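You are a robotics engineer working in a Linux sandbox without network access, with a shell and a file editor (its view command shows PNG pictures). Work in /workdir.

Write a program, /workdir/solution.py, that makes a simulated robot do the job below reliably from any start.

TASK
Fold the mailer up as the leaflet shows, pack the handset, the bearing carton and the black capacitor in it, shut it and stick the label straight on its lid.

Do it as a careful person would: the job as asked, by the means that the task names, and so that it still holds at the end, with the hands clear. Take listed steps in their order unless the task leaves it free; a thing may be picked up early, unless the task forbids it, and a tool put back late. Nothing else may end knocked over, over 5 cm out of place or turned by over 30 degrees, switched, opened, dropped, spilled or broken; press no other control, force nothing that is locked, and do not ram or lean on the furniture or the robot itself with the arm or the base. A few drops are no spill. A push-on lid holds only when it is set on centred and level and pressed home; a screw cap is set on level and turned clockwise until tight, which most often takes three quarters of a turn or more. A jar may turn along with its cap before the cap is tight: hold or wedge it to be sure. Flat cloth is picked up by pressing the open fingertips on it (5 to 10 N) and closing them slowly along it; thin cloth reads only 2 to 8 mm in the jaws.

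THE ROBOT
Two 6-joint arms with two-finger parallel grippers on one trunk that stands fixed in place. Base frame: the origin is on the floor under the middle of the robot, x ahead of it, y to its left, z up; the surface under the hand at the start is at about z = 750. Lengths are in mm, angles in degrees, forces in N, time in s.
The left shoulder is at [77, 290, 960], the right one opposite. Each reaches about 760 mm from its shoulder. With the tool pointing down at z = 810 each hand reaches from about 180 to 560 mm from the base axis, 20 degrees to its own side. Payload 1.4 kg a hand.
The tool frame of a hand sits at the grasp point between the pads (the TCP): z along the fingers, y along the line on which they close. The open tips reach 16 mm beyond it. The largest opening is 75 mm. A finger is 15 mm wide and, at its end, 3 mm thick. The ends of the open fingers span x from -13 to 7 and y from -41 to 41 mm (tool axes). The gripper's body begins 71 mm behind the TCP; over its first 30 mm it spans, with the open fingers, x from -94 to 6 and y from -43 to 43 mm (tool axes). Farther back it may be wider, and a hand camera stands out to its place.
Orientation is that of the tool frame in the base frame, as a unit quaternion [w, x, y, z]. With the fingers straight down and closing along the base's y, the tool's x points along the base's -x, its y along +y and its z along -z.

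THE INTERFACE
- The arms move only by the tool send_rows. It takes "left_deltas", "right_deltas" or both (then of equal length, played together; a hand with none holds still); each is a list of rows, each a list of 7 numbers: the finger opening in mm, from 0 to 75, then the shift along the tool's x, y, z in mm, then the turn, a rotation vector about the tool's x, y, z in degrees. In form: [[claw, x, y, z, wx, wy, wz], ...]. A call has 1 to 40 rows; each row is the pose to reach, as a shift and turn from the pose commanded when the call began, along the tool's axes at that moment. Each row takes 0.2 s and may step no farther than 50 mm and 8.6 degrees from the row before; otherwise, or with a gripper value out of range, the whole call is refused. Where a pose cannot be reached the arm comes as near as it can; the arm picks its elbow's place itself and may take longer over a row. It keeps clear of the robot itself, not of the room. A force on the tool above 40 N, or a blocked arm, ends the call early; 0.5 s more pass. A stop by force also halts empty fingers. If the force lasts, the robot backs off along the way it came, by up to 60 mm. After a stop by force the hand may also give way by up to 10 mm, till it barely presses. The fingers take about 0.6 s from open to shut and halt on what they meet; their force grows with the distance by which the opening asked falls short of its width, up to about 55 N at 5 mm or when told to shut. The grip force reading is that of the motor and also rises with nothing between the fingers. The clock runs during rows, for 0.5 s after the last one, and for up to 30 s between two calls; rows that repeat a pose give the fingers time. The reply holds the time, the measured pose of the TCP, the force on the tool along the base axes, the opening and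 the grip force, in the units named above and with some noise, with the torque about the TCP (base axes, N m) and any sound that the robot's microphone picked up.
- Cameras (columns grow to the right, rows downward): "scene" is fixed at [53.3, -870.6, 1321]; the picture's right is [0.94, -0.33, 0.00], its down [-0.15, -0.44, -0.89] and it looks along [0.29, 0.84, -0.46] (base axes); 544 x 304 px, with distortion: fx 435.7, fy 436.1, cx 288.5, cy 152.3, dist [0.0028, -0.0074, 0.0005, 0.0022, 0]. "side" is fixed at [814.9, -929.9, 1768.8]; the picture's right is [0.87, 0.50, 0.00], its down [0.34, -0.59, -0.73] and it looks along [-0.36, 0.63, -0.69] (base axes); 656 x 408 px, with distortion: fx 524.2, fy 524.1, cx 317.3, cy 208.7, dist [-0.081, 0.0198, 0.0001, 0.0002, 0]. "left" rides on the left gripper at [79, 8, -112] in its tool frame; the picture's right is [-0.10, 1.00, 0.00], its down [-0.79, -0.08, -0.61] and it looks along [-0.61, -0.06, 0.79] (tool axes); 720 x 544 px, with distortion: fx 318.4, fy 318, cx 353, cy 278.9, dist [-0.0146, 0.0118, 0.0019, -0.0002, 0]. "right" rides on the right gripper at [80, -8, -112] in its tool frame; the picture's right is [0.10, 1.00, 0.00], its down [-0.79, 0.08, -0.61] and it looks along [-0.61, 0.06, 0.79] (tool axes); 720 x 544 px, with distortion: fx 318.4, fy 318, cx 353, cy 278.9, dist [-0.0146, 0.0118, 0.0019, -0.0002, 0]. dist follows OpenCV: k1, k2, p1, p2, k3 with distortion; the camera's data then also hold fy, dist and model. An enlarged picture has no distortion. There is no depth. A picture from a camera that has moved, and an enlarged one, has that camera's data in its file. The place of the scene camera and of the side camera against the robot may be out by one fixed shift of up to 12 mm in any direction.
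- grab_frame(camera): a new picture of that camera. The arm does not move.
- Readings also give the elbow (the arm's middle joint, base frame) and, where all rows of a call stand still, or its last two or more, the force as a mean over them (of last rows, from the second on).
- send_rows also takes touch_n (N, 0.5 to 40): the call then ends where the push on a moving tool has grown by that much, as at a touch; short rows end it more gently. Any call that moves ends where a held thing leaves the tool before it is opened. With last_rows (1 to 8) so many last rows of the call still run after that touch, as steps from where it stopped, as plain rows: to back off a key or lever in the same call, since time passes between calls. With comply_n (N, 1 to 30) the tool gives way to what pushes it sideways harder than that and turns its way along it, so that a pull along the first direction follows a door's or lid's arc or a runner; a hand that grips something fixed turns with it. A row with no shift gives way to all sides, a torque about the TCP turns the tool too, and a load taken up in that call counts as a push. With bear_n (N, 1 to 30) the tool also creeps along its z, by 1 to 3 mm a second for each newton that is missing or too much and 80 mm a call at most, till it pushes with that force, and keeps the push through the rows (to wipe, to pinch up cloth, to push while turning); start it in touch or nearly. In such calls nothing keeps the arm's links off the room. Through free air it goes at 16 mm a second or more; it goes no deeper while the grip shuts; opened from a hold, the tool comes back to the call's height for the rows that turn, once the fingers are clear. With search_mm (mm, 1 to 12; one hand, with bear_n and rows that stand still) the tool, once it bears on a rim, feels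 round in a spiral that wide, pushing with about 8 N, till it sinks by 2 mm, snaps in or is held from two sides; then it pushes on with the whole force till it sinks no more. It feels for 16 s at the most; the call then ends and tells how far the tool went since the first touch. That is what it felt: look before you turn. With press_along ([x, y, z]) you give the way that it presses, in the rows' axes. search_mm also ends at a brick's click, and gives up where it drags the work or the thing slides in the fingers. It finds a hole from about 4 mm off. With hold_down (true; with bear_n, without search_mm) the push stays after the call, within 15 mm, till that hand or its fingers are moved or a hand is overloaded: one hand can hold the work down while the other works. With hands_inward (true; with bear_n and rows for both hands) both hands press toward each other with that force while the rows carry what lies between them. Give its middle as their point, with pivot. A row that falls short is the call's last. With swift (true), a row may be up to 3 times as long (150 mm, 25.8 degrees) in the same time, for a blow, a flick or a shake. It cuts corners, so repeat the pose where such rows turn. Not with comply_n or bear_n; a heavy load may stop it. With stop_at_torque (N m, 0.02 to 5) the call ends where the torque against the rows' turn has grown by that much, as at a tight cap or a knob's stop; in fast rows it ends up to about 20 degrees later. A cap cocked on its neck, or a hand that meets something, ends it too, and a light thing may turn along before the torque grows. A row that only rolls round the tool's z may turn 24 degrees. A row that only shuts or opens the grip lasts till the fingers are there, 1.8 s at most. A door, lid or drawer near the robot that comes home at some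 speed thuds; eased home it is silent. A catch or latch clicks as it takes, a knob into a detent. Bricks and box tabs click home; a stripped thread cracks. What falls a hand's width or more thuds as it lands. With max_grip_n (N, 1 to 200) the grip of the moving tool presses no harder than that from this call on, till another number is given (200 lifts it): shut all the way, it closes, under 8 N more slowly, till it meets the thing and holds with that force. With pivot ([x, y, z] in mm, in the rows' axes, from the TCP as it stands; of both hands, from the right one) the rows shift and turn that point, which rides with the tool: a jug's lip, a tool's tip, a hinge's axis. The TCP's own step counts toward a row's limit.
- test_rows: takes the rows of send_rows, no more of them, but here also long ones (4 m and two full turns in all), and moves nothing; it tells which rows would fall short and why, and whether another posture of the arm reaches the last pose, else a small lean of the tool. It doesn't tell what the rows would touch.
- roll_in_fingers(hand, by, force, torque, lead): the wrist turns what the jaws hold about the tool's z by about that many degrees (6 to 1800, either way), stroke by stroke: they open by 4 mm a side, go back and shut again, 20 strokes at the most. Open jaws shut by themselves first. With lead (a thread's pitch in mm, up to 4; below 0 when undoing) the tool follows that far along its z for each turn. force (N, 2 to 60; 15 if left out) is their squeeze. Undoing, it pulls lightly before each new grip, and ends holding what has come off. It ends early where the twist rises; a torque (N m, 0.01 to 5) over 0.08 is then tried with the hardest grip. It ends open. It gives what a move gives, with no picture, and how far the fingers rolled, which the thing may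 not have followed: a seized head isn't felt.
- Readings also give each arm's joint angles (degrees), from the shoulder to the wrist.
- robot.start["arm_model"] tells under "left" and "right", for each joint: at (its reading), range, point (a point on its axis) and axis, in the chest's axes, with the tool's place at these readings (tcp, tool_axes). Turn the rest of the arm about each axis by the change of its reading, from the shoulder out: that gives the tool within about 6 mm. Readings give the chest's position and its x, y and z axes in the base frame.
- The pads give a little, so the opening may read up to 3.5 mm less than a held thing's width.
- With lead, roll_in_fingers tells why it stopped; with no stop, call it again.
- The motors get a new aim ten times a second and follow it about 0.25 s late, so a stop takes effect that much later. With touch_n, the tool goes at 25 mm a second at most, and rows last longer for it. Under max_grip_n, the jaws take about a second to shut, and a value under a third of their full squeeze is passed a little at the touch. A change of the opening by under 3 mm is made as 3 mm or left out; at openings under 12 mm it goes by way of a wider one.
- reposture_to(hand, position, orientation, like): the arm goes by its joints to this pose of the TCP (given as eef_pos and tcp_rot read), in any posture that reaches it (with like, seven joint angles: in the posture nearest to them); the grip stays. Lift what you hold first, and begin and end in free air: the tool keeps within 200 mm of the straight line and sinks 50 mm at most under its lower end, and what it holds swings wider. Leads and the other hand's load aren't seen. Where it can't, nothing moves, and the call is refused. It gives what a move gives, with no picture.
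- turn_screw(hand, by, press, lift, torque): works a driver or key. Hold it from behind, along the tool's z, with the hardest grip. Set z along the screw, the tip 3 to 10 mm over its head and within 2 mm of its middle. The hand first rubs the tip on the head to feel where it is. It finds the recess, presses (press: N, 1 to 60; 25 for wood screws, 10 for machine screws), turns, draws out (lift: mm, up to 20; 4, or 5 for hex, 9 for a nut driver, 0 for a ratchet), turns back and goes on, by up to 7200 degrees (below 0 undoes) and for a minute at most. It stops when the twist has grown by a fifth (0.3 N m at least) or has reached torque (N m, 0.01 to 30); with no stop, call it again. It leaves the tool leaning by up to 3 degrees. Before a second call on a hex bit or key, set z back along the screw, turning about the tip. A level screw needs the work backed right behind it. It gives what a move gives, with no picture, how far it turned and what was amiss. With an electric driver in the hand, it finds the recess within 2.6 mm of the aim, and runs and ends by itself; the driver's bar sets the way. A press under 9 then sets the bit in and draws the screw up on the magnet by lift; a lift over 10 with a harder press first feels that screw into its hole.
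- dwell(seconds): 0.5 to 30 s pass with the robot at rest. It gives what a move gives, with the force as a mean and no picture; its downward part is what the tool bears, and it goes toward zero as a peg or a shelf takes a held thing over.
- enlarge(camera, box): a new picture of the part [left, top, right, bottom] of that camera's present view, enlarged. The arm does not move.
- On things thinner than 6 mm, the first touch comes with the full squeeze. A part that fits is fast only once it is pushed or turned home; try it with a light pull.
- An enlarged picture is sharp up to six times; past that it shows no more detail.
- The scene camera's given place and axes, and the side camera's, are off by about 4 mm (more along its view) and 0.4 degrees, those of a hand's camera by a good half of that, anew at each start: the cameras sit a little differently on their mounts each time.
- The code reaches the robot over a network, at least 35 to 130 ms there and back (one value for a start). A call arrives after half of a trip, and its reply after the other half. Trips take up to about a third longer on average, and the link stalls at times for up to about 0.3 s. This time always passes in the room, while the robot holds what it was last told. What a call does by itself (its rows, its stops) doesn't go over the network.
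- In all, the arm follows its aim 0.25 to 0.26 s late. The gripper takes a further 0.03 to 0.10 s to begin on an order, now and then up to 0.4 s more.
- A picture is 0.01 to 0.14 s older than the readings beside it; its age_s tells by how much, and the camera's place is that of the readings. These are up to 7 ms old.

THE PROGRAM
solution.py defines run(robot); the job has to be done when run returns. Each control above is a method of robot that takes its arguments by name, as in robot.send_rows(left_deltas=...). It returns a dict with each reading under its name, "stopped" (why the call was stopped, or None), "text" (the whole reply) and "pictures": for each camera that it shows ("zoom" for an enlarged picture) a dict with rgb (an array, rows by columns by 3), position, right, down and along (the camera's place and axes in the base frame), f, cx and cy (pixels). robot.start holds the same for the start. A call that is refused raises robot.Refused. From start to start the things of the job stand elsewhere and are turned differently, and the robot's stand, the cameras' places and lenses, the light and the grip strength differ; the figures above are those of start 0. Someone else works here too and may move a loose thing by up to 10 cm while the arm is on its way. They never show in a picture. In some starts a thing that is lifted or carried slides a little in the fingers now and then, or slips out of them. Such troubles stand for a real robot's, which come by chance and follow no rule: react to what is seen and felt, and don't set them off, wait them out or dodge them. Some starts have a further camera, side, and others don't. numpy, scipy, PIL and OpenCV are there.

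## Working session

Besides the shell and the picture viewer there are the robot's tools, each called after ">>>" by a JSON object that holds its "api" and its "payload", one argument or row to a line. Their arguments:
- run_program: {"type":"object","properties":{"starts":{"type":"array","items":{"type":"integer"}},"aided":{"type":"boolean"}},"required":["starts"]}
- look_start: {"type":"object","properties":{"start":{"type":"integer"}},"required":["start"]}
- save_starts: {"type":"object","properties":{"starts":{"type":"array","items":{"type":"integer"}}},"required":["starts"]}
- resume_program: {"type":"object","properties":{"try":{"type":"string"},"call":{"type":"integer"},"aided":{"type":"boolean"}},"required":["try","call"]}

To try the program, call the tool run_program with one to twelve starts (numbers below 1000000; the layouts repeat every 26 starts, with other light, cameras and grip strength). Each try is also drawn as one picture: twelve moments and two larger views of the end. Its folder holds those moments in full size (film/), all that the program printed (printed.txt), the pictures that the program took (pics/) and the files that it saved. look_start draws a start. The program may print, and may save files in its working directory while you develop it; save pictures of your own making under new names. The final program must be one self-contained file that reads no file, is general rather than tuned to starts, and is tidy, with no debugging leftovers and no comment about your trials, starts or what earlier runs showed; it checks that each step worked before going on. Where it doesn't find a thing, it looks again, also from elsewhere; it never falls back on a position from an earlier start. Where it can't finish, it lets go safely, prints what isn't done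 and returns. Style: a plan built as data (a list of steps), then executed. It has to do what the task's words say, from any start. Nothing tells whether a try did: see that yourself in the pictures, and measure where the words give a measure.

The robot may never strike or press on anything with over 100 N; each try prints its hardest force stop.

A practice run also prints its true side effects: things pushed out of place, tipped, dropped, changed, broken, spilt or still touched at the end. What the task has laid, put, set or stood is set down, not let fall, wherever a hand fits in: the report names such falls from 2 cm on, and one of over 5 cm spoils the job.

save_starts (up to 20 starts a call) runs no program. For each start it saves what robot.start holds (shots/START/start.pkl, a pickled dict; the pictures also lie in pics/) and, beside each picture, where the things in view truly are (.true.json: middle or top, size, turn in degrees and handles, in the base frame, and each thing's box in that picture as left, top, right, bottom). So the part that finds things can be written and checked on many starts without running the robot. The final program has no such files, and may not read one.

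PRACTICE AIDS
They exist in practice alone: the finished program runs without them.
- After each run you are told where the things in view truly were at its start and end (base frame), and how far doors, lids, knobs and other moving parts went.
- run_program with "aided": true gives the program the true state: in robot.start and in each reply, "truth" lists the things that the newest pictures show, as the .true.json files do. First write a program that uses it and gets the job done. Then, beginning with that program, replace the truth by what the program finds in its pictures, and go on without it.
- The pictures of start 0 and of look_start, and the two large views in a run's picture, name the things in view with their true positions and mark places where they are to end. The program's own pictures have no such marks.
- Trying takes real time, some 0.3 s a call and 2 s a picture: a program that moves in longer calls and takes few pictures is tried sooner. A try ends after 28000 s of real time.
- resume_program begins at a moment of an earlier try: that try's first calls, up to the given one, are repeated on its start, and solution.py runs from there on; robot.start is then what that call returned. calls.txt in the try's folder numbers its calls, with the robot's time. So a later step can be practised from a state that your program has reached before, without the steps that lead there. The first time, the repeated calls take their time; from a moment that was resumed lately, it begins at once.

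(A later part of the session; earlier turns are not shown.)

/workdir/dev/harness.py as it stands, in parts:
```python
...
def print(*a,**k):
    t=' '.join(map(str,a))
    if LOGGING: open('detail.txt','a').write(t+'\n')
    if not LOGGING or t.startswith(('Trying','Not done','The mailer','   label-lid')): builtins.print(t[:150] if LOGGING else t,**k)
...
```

View /tmp/endz086.png

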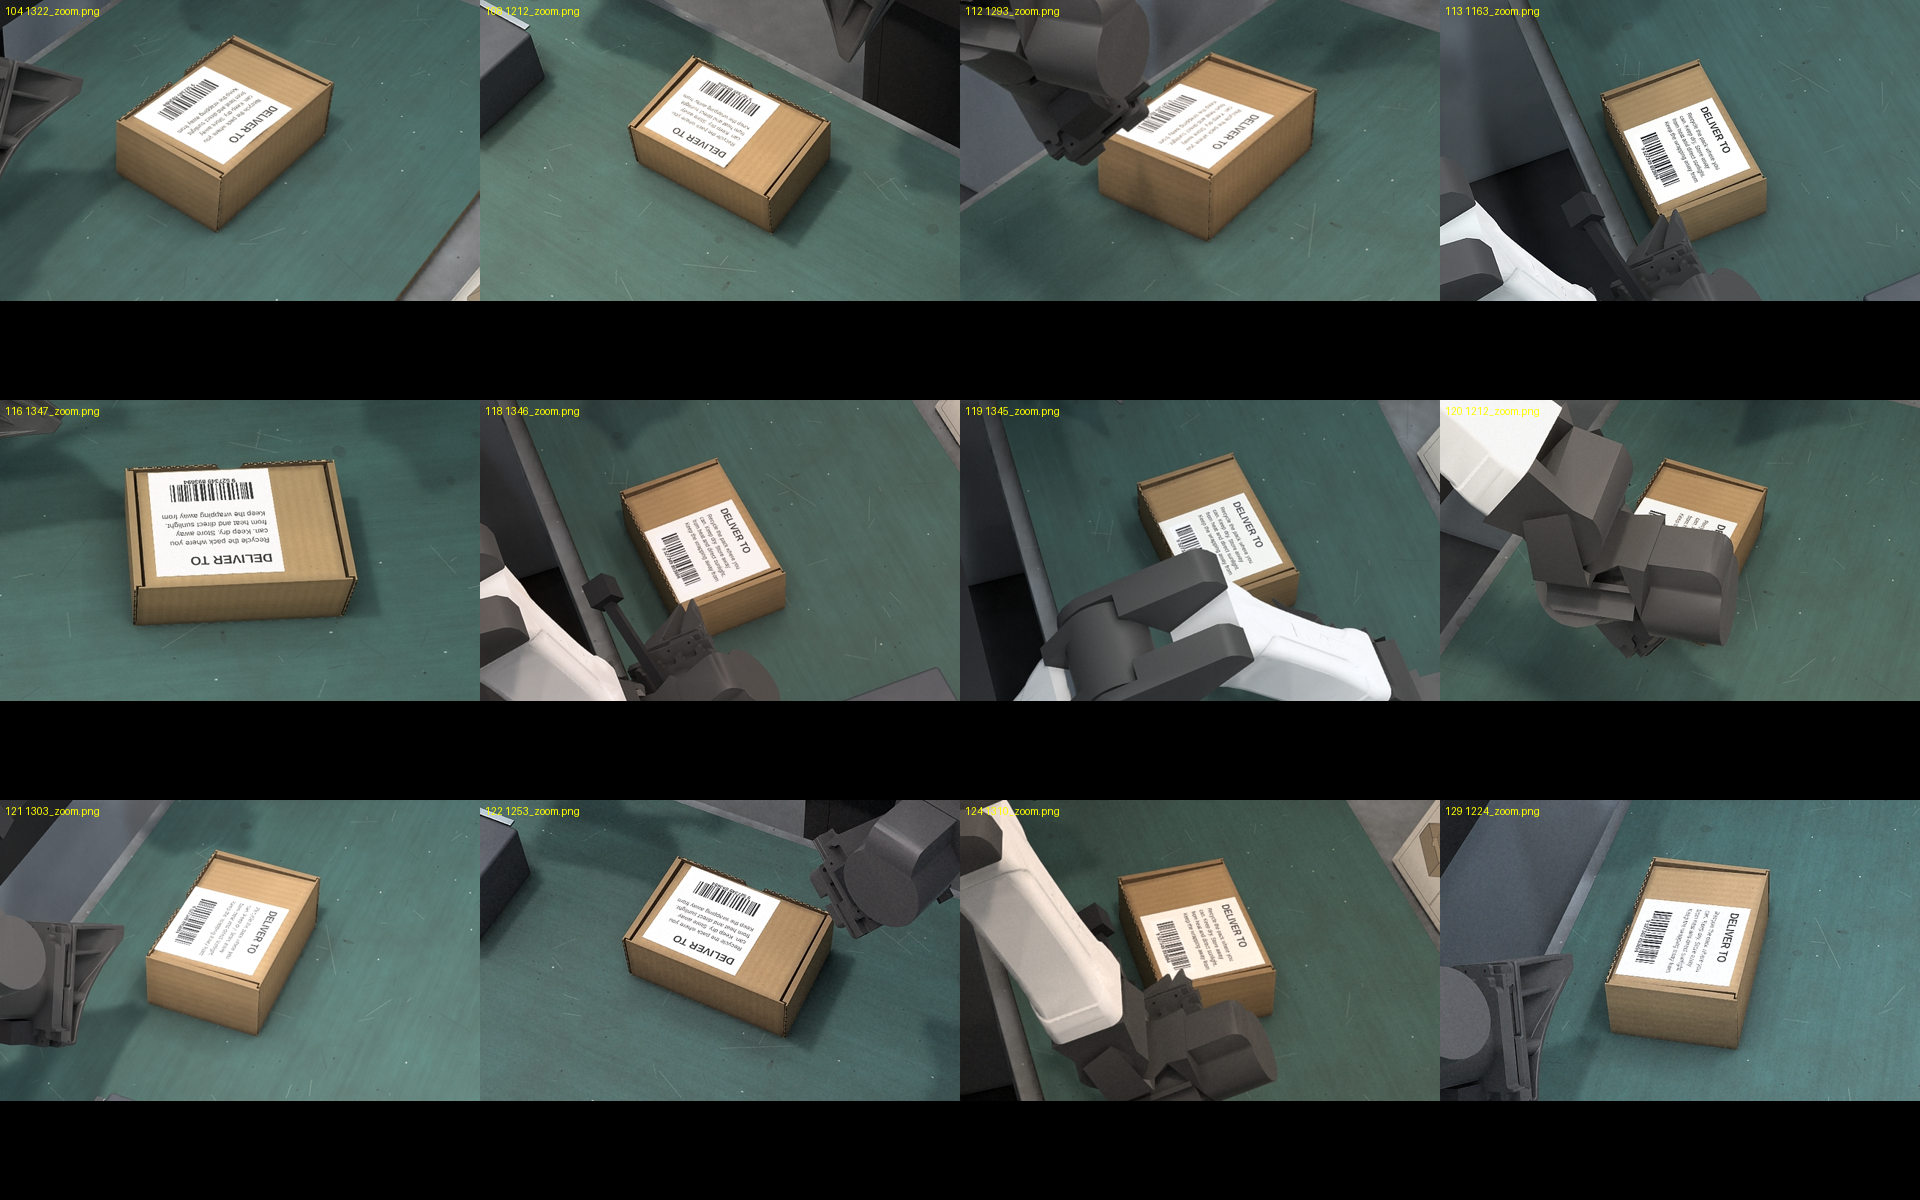

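```bash
cd /workdir && ls runs/086_start124/pics | grep png | sort -n | sed -n '110,200p' | tr '\n' ' '; python3 - <<'E'
from PIL import Image, ImageDraw
fs=['runs/086_start113/pics/785_left.png','runs/086_start113/pics/791_left.png','runs/086_start113/pics/794_zoom.png']
M=Image.new('RGB',(720*3,544))
for i,f in enumerate(fs): M.paste(Image.open(f).convert('RGB'),(720*i,0))
M.save('/tmp/p113.png')
E
```

```text
599_left.png 600_right.png 601_zoom.png 602_zoom.png 630_left.png 631_right.png 632_zoom.png 633_zoom.png 643_left.png 644_right.png 645_zoom.png 646_zoom.png 685_left.png 686_right.png 687_zoom.png 688_zoom.png 697_left.png 698_right.png 699_zoom.png 700_zoom.png 708_left.png 711_left.png 728_left.png 729_zoom.png 730_zoom.png 746_left.png 759_left.png 766_left.png 769_left.png 793_left.png 798_left.png 801_left.png 814_left.png 815_zoom.png 816_zoom.png 834_left.png 849_left.png 856_left.png 859_left.png 862_left.png 865_left.png 883_left.png 884_zoom.png 885_zoom.png 902_left.png 907_left.png 908_right.png 909_zoom.png 910_zoom.png 913_left.png 914_zoom.png 915_zoom.png 927_left.png 928_right.png 929_zoom.png 930_zoom.png 957_left.png 958_right.png 959_zoom.png 960_zoom.png 992_left.png 993_right.png 994_zoom.png 995_zoom.png 1004_left.png 1005_right.png 1006_zoom.png 1007_zoom.png 1012_right.png 1013_zoom.png 1014_zoom.png 1026_left.png 1027_right.png 1028_zoom.png 1029_zoom.png 1060_left.png 1061_right.png 1062_zoom.png 1063_zoom.png 1072_left.png 1073_right.png 1074_zoom.png 1075_zoom.png 1082_left.png 1083_zoom.png 1084_zoom.png 1111_left.png 1112_right.png 1113_zoom.png 1114_zoom.png 1128_left.png 
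```

View /tmp/p113.png

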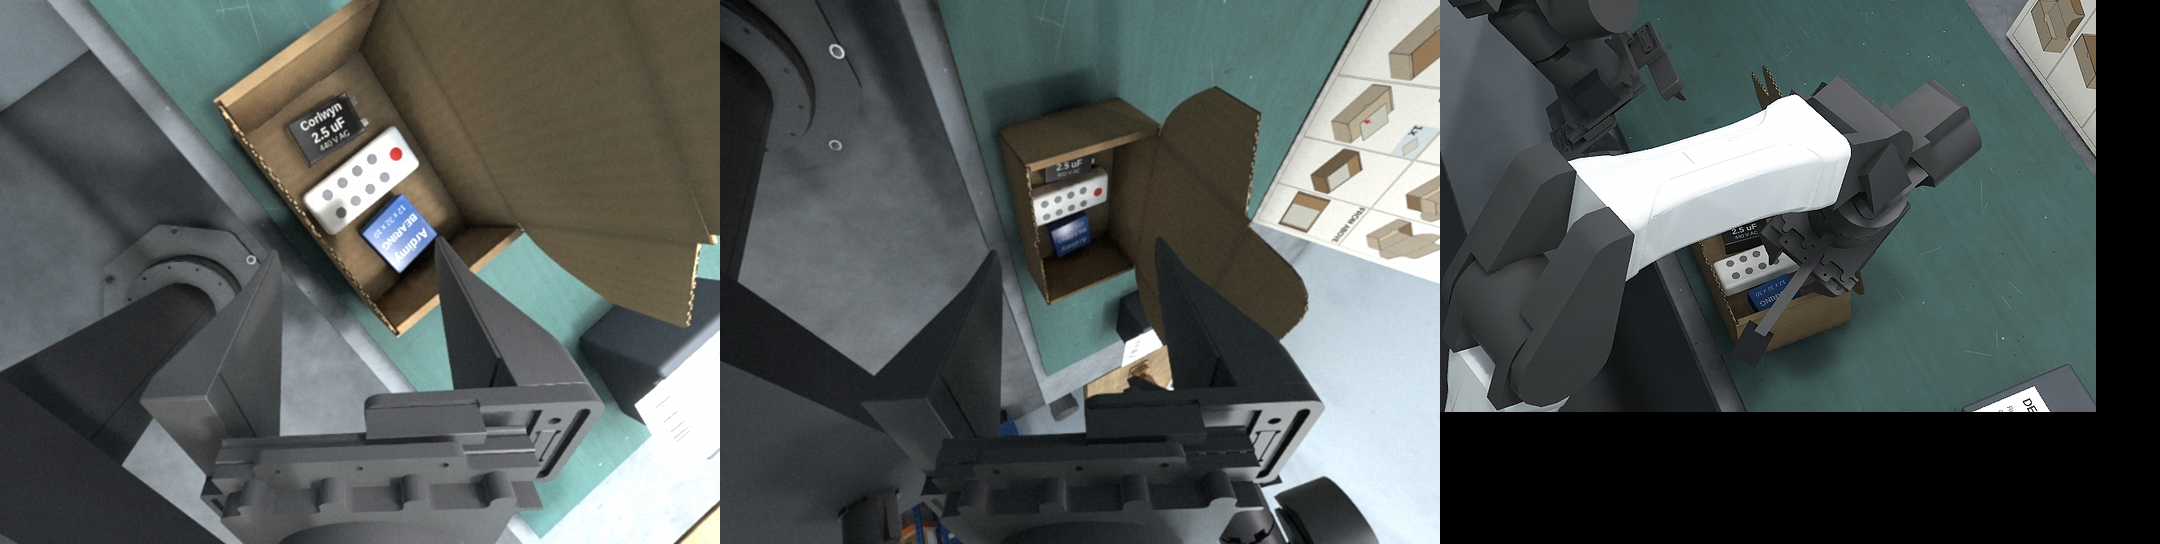

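```bash
cd /workdir && python3 - <<'E'
import glob,os
from PIL import Image, ImageDraw
ds=sorted(glob.glob('runs/086_start*'))
M=Image.new('RGB',(480*4,363*3))
for k,d in enumerate(ds):
    fs=sorted(glob.glob(d+'/pics/*.png'),key=lambda f:int(os.path.basename(f).split('_')[0]))
    ks=[os.path.basename(f).split('_')[1][:-4] for f in fs]
    c=[i for i in range(3,len(fs)-3) if ks[i-3:i+3]==['left','zoom','zoom','left','left','right']]
    print(d,[os.path.basename(fs[i]) for i in c])
    if not c: continue
    im=Image.open(fs[c[-1]]).convert('RGB').resize((480,363))
    ImageDraw.Draw(im).text((5,5),d[-3:]+' '+os.path.basename(fs[c[-1]]),fill=(255,255,0))
    M.paste(im,((k%4)*480,(k//4)*363))
M.save('/tmp/pack086.png')
E
```

```text
runs/086_start104 ['926_left.png']
runs/086_start108 ['804_left.png']
runs/086_start112 ['889_left.png']
runs/086_start113 ['785_left.png']
runs/086_start116 ['960_left.png']
runs/086_start118 ['931_left.png']
runs/086_start119 ['916_left.png']
runs/086_start120 ['814_left.png']
runs/086_start121 ['891_left.png']
runs/086_start122 ['866_left.png', '1178_left.png']
runs/086_start124 ['902_left.png']
runs/086_start129 ['805_left.png']
```

View /tmp/pack086.png

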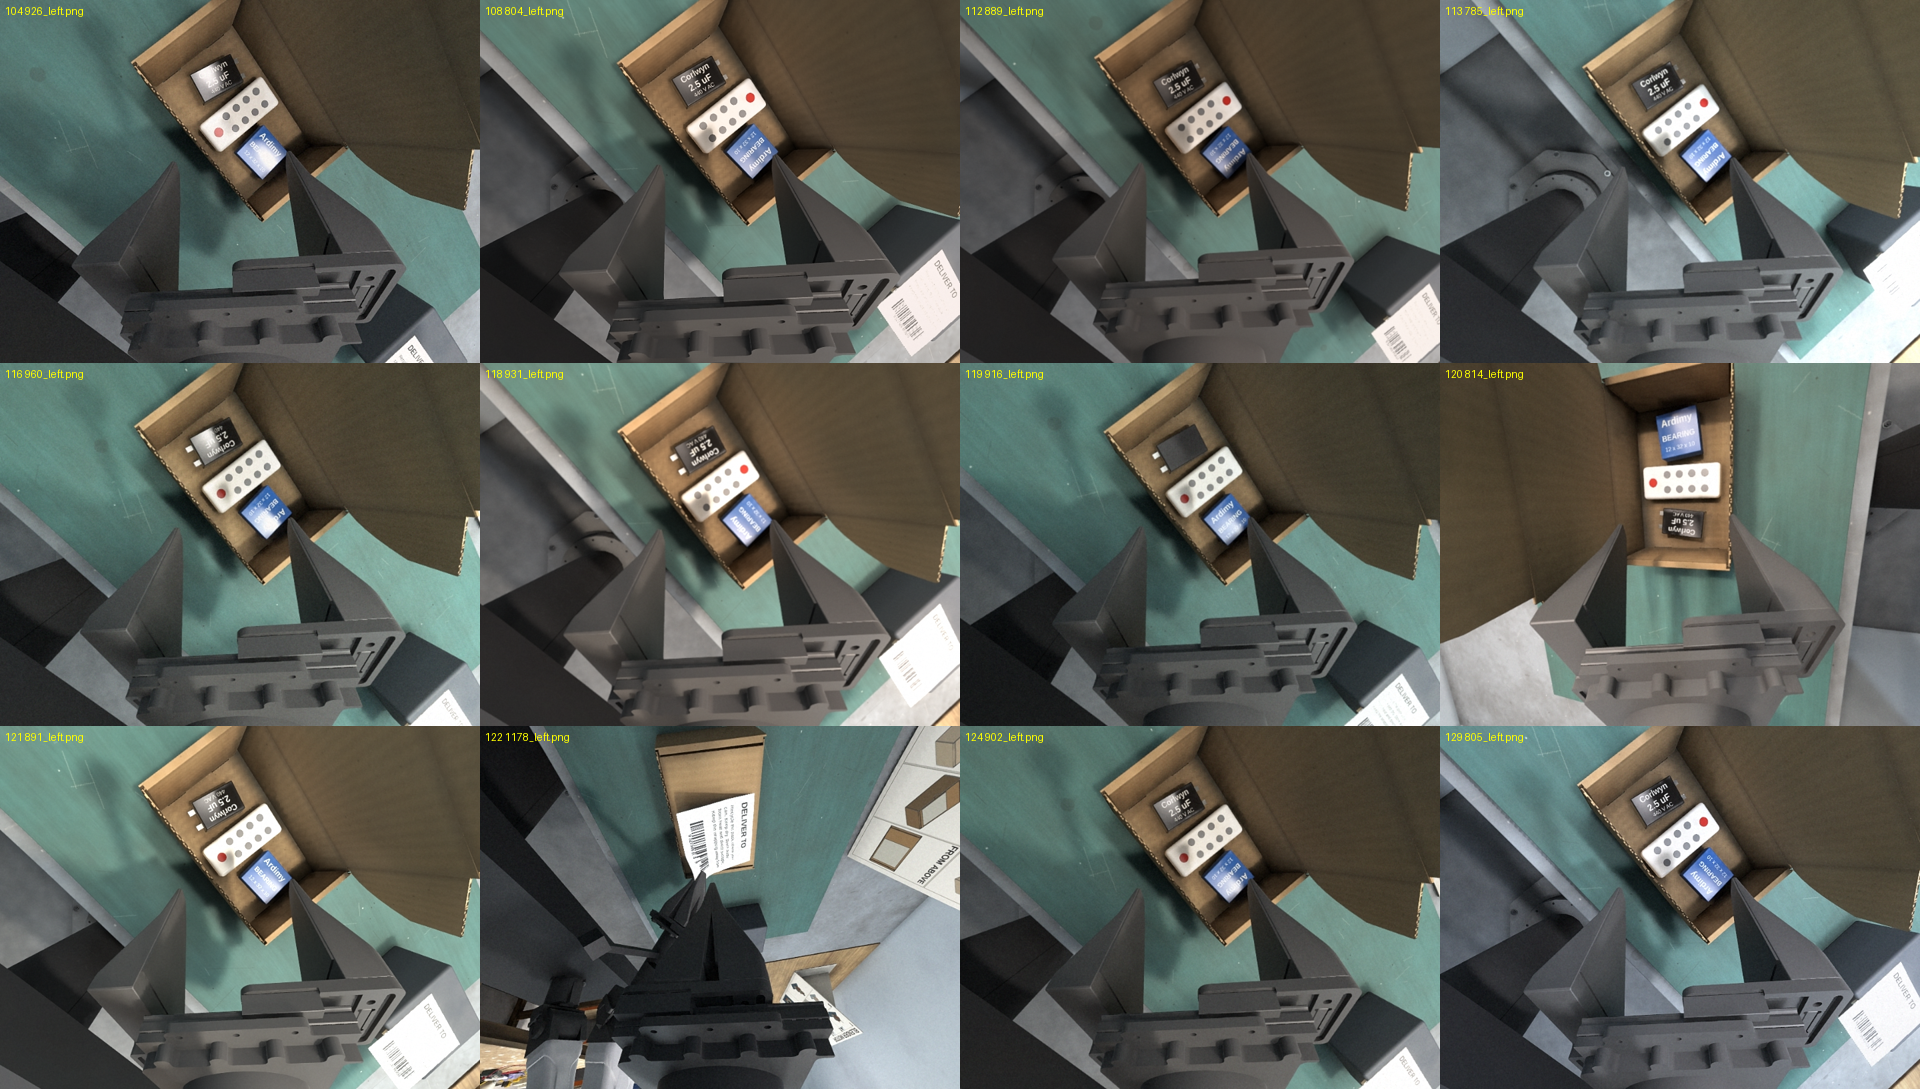

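View /workdir/runs/086_start122/pics/866_left.png

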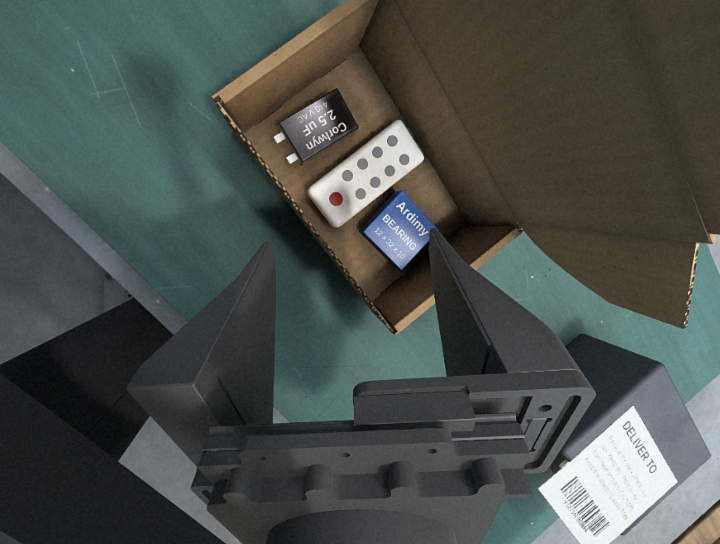

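```bash
cd /workdir && grep -n "side'\|\.fixed\|'scene" solution.py; echo; cat mk.py; echo; cat dev/harness.py; ls sol dev; wc -l sol/*.py
```

```text
879:        self.fixed = {name: picture for name, picture in robot.start['pictures'].items() if name not in HANDS}
1198:            whole = View(self.fixed[camera])
1312:    for camera in cell.fixed:
2125:    """The box with the end of one side flap lifted; it rests on the other side's wall, or on its flap's end."""

"""mk.py [final] [stop=K] [from=RUNDIR:K] [extra.py ...] -> solution.py"""
import sys,glob,pickle,re
a=sys.argv[1:]; out='\n\n'.join(open(f).read() for f in sorted(glob.glob('/workdir/sol/*.py')))
if 'final' in a:
    out=''.join(l for l in out.splitlines(True) if not re.match(r"\s+(snap\(|tipinfo\(|report\(|print\('   )",l))
else:
    o=dict(x.split('=') for x in a if '=' in x); R=None
    if 'from' in o:
        r,k=o['from'].split(':'); R=(r,int(k)); f='/workdir/runs/%s/ck%02d.pkl'%R
        print('resume try',r,'call',pickle.load(open(f,'rb'))['n'])
    out+=open('/workdir/dev/harness.py').read()+'\nRESUME=%r\nSTOP=%s\nTRIES=%s\n'%(R,o.get('stop'),o.get('tries',2))
    for x in a:
        if x.endswith('.py'): out+=open(x).read()
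compile(out,'s','exec'); open('/workdir/solution.py','w').write(out)



# ======== dev harness
final_run=run
import pickle, time, traceback, glob, os
np.set_printoptions(precision=1, suppress=True, linewidth=220)
import builtins
def print(*a,**k):
    t=' '.join(map(str,a))
    if LOGGING: open('detail.txt','a').write(t+'\n')
    if not LOGGING or t.startswith(('Trying','Not done','The mailer','   label-lid')): builtins.print(t[:150] if LOGGING else t,**k)
LOGGING=False
class Spy:
    def __init__(s, robot, n=0):
        s._r=robot; s.start=robot.start; s.Refused=robot.Refused; s.n=n; s.truth=robot.start.get('truth'); s.clock=0; s.pic=None; s.log=[]
    def __getattr__(s, name):
        f=getattr(s._r,name)
        def call(**k):
            r=f(**k); s.n+=1
            if r.get('truth') is not None: s.truth=r['truth']
            s.clock=r.get('clock',s.clock)
            for t in r.get('truth') or []:
                if t['name'] in ('mailer','label',*ITEMS):
                    p=np.array(t['centre']); o=s.__dict__.setdefault('last',{}).get(t['name'],p); s.last[t['name']]=p
                    if np.linalg.norm(p-o)>12: print('   MOVED',s.n,t['name'],o,'->',p,'yaw',t['yaw'],'tilt',t['tilt'])
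            if r.get('pictures'): s.pic=list(r['pictures'].values())[0]
            for key in r:
                if 'sound' in key or 'heard' in key: print('   SOUND',s.n,key,r[key])
            if name=='test_rows' and 'every row' not in r['text']: print('   VERDICT',s.n,r['text'][:200].replace('\n',' '))
            if name=='send_rows':
                t=r['text'].split('clock')[0].strip()
                if t or r['stopped']: print('   TEXT',s.n,r['stopped'],t[:400])
                for l in r['text'].split('\n'):
                    if 'out of reach' in l or 'leant' in l: print('   REACH',s.n,l[:220])
                s.log.append((s.n,{a:b for a,b in r.items() if a not in('pictures',)}))
            return r
        return call
def state_of(cell):
    d=dict(cell.__dict__); d.pop('robot'); d['arms']={h:dict(a.__dict__) for h,a in cell.arms.items()}
    d['mailer']=None if cell.mailer is None else (cell.mailer.floor,cell.mailer.angles); return d
def restore(cell,d):
    d=dict(d); arms={}; d.setdefault('clicks',0); d.setdefault('working','left'); d.setdefault('end',400. if d['label'] is None else d['label'][1,3]+760); d.setdefault('labelled',False); d.setdefault('label_grip',None)
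    for h,a in d['arms'].items(): arms[h]=Arm(h); arms[h].__dict__.update(a)
    d['arms']=arms; d['mailer']=d['mailer'] and Mailer(*d['mailer']); cell.__dict__.update(d)
TNAME={'front wall':'front','back wall':'back','lid':'lid','tuck flap':'tuck'}
def true_state(cell):
    fl=None; ang={}
    for t in cell.robot.truth or []:
        n=t['name']
        if n=='mailer': fl=(np.array(t['centre']),t['yaw']+90,t['tilt'])
        elif n.startswith('mailer ') and 'now' in t:
            k=n[7:]; k=TNAME.get(k,k).replace(' outer wall',' outer').replace(' inner wall',' inner').replace(' wall top',' top').replace(' lid wing',' wing'); ang[k]=t['now']
    return fl,ang
def short(n): return ''.join(w[0] for w in n.split()).upper() if ' ' in n else n
def report(cell,tag=''):
    m=cell.mailer; fl,ang=true_state(cell); s='   [%d t%.0f %s]'%(cell.robot.n,cell.robot.clock,tag)
    if m is not None:
        s+=' M %s yaw %.1f'%(m.floor[:3,3],m.yaw())
        if fl is not None:
            W=getattr(cell,'to_world',np.eye(4)); s+=' (true %s %.0f tilt %s)'%(apply(W,fl[0]),wrap(fl[1]+yaw_of(W)),fl[2])
        s+=' '+' '.join('%s %.0f/%s'%(short(n),m.angles.get(n,-999),'%.0f'%ang[n] if n in ang else '?') for n in list(CREASES)+[k for k in ang if k not in CREASES] if (abs(m.angles.get(n,9))>2.5 or abs(ang.get(n,0))>2.5) and not (m.angles['left inner']>45 and m.angles['right inner']>45 and not cell.items.get('handset',np.eye(4))[2,3]<762.5 and n.split()[-1] in ('ear','outer','top','inner')))
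    print(s)
def tipinfo(cell,h,tag=''):
    a=cell.arms[h]; print('   [%d %s] %s tip(m) %s miss %s F %s w %.1f'%(cell.robot.n,tag,h[0],apply(inv(cell.mailer.floor),a.tip()),cell.miss(h),a.force,a.width))
_view=Cell.view
def spy_view(cell,camera,*a):
    v=_view(cell,camera,*a)
    if isinstance(cell.robot,Spy):
        st=state_of(cell); st.pop('fixed')
        pickle.dump(dict(pic=cell.robot.pic,camera=v.camera,clear=np.packbits(v.clear),name=camera,state=st,truth=cell.robot.truth),open('v%04d.pkl'%cell.robot.n,'wb'))
    return v
Cell.view=spy_view
def snap(cell,tag='',cams=('scene','side')):
    if not cams: cell.robot.grab_frame(camera='scene')
    for c in cams:
        if c in HANDS or c in cell.fixed: cell.view(c)
    report(cell,tag)
def run(robot):
    global PLAN, recover, ATTEMPTS, LOGGING
    LOGGING=True
    k0=0; flat=[(i,st) for i,S in enumerate(PLAN) for st in S.steps]; ATTEMPTS=TRIES
    if RESUME:
        run_,k0=RESUME; ck=pickle.load(open(glob.glob('/workdir/runs/%s/ck%02d.pkl'%(run_,k0))[0],'rb'))
        cell=Cell.__new__(Cell); restore(cell,ck['state']); cell.robot=Spy(robot,ck['n'])
    else: cell=Cell(Spy(robot))
    class Stop(BaseException): pass
    skip=[k0]
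    def wrapped(k,action):
        def go(cell,*args):
            if k<skip[0]: return
            skip[0]=0
            if not os.path.exists('ck%02d.pkl'%k): pickle.dump(dict(state=state_of(cell),n=cell.robot.n),open('ck%02d.pkl'%k,'wb'))
            if k==STOP: raise Stop
            t=time.time(); c=time.process_time(); n=cell.robot.n; print('== %d %s %s (call %d)'%(k,action.__name__,' '.join(getattr(a,'__name__',a) for a in args),cell.robot.n))
            try: action(cell,*args)
            except Exception as e:
                print('FAILED',repr(e),[f.name+':'+str(f.lineno) for f in traceback.extract_tb(e.__traceback__)][1:])
                for h in HANDS: cell.mailer and tipinfo(cell,h)
                try: snap(cell,'fail',('scene','side','left','right'))
                except Exception as e2: print(repr(e2))
                raise
            finally: pickle.dump(cell.robot.log,open('log.pkl','wb'))
            if action is calibrate_arms:
                fl,_=true_state(cell)
                if fl is not None: cell.to_world=cell.mailer.floor@inv(lying(fl[0][0],fl[0][1],fl[1]))
            if cell.robot.n>n and action is not park: report(cell,'real %.0f cpu %.0f'%(time.time()-t,time.process_time()-c))
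        return go
    PLAN=[S._replace(steps=[(wrapped(k,st[0]),*st[1:]) for k,(j,st) in enumerate(flat) if j==i]) for i,S in enumerate(PLAN) if i>=flat[k0][0]]
    _recover=recover
    def recover(cell,creases):
        try: _recover(cell,creases)
        except Exception as e:
            print('RECOVERY FAILED',repr(e),[f.name+':'+str(f.lineno) for f in traceback.extract_tb(e.__traceback__)][1:]); raise
        finally: report(cell,'recovered')
    globals()['Cell']=lambda r:cell
    try: final_run(cell.robot)
    except Stop: pass
    snap(cell,'end',('side',))
    T={t['name']:t for t in cell.robot.truth or []}
    if 'label' in T and 'mailer lid' in T and hasattr(cell,'to_world'):
        t=T['label']; y=T['mailer']['yaw']+90 if 'mailer' in T else cell.mailer.yaw()-yaw_of(cell.to_world)
        print('   label-lid',rz(-y)@(np.subtract(t['centre'],T['mailer lid']['centre'])),'yaw %.0f'%wrap(t['yaw']+90-y,90),'tilt',t['tilt'])
dev:
A.txt
B.txt
arm0.py
close_0.pkl
close_1.pkl
close_2.pkl
col.py
d0.txt
d1.txt
dry.py
dry2.py
dry5.txt
dryA.txt
dryB.txt
dry_a.txt
dry_rest.txt
dryall.sh
e1.py
e11.py
e12.py
e13.py
e14.py
e15.py
e16.py
e17.py
e18.py
e19.py
e2.py
e20.py
e21.py
e22.py
e23.py
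e24.py
e25.py
e26.py
e27.py
e28.py
e29.py
e30.py
e31.py
e32.py
e33.py
e34.py
e35.py
ed.py
f1.py
f10.py
f11.py
f12.py
f13.py
f14.py
f2.py
f3.py
f4.py
f5.py
f6.py
f7.py
f8.py
f9.py
ff.py
g1.py
g2.py
g3.py
g4.py
g5.py
g6.py
g7.py
g8.py
geo.py
h1.py
h2.py
h3.py
h4.py
h5.py
h6.py
hard0.pkl
hard1.pkl
harness.py
i1.py
i2.py
i3.py
i4.py
i5.py
items.pkl
kin1.py
kin2.py
kin3.py
lg.py
lg.sh
lib.py
looks.pkl
m.png
m1.png
m2.png
mont.py
n.png
o0.txt
o1.txt
pnp.py
pr.py
pr10.py
pr2.py
pr3.py
pr4.py
pr5.py
pr6.py
pr9.py
probe.pkl
probe.py
probe2.py
probe3.py
probe4.py
probe5.py
q.pkl
r1.py
r10.py
r2.py
r3.py
r4.py
r5.py
r6.pkl
r6.py
r7.py
r8.py
r9.py
rect.py
shots.py
sph.pkl
sph0.pkl
sph1.pkl
sph9.pkl
st
stiff.py
summ.py
t1.py
t2.py
t3.py
t4.py
t5.py
t6.py
t7.py
t8.py
tips.py
tr.py
tt.py
v.py
va1.py
va2.py
vb1.py
vb2.py
z.py
zz.py

sol:
10_geometry.py
20_arm.py
30_mailer.py
40_vision.py
50_cell.py
60_survey.py
70_skills.py
80_fold.py
82_pack.py
84_shut.py
86_label.py
90_plan.py
   155 sol/10_geometry.py
   216 sol/20_arm.py
   120 sol/30_mailer.py
   354 sol/40_vision.py
   386 sol/50_cell.py
   157 sol/60_survey.py
   277 sol/70_skills.py
   575 sol/80_fold.py
   186 sol/82_pack.py
   155 sol/84_shut.py
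   133 sol/86_label.py
   119 sol/90_plan.py
  2833 total
```

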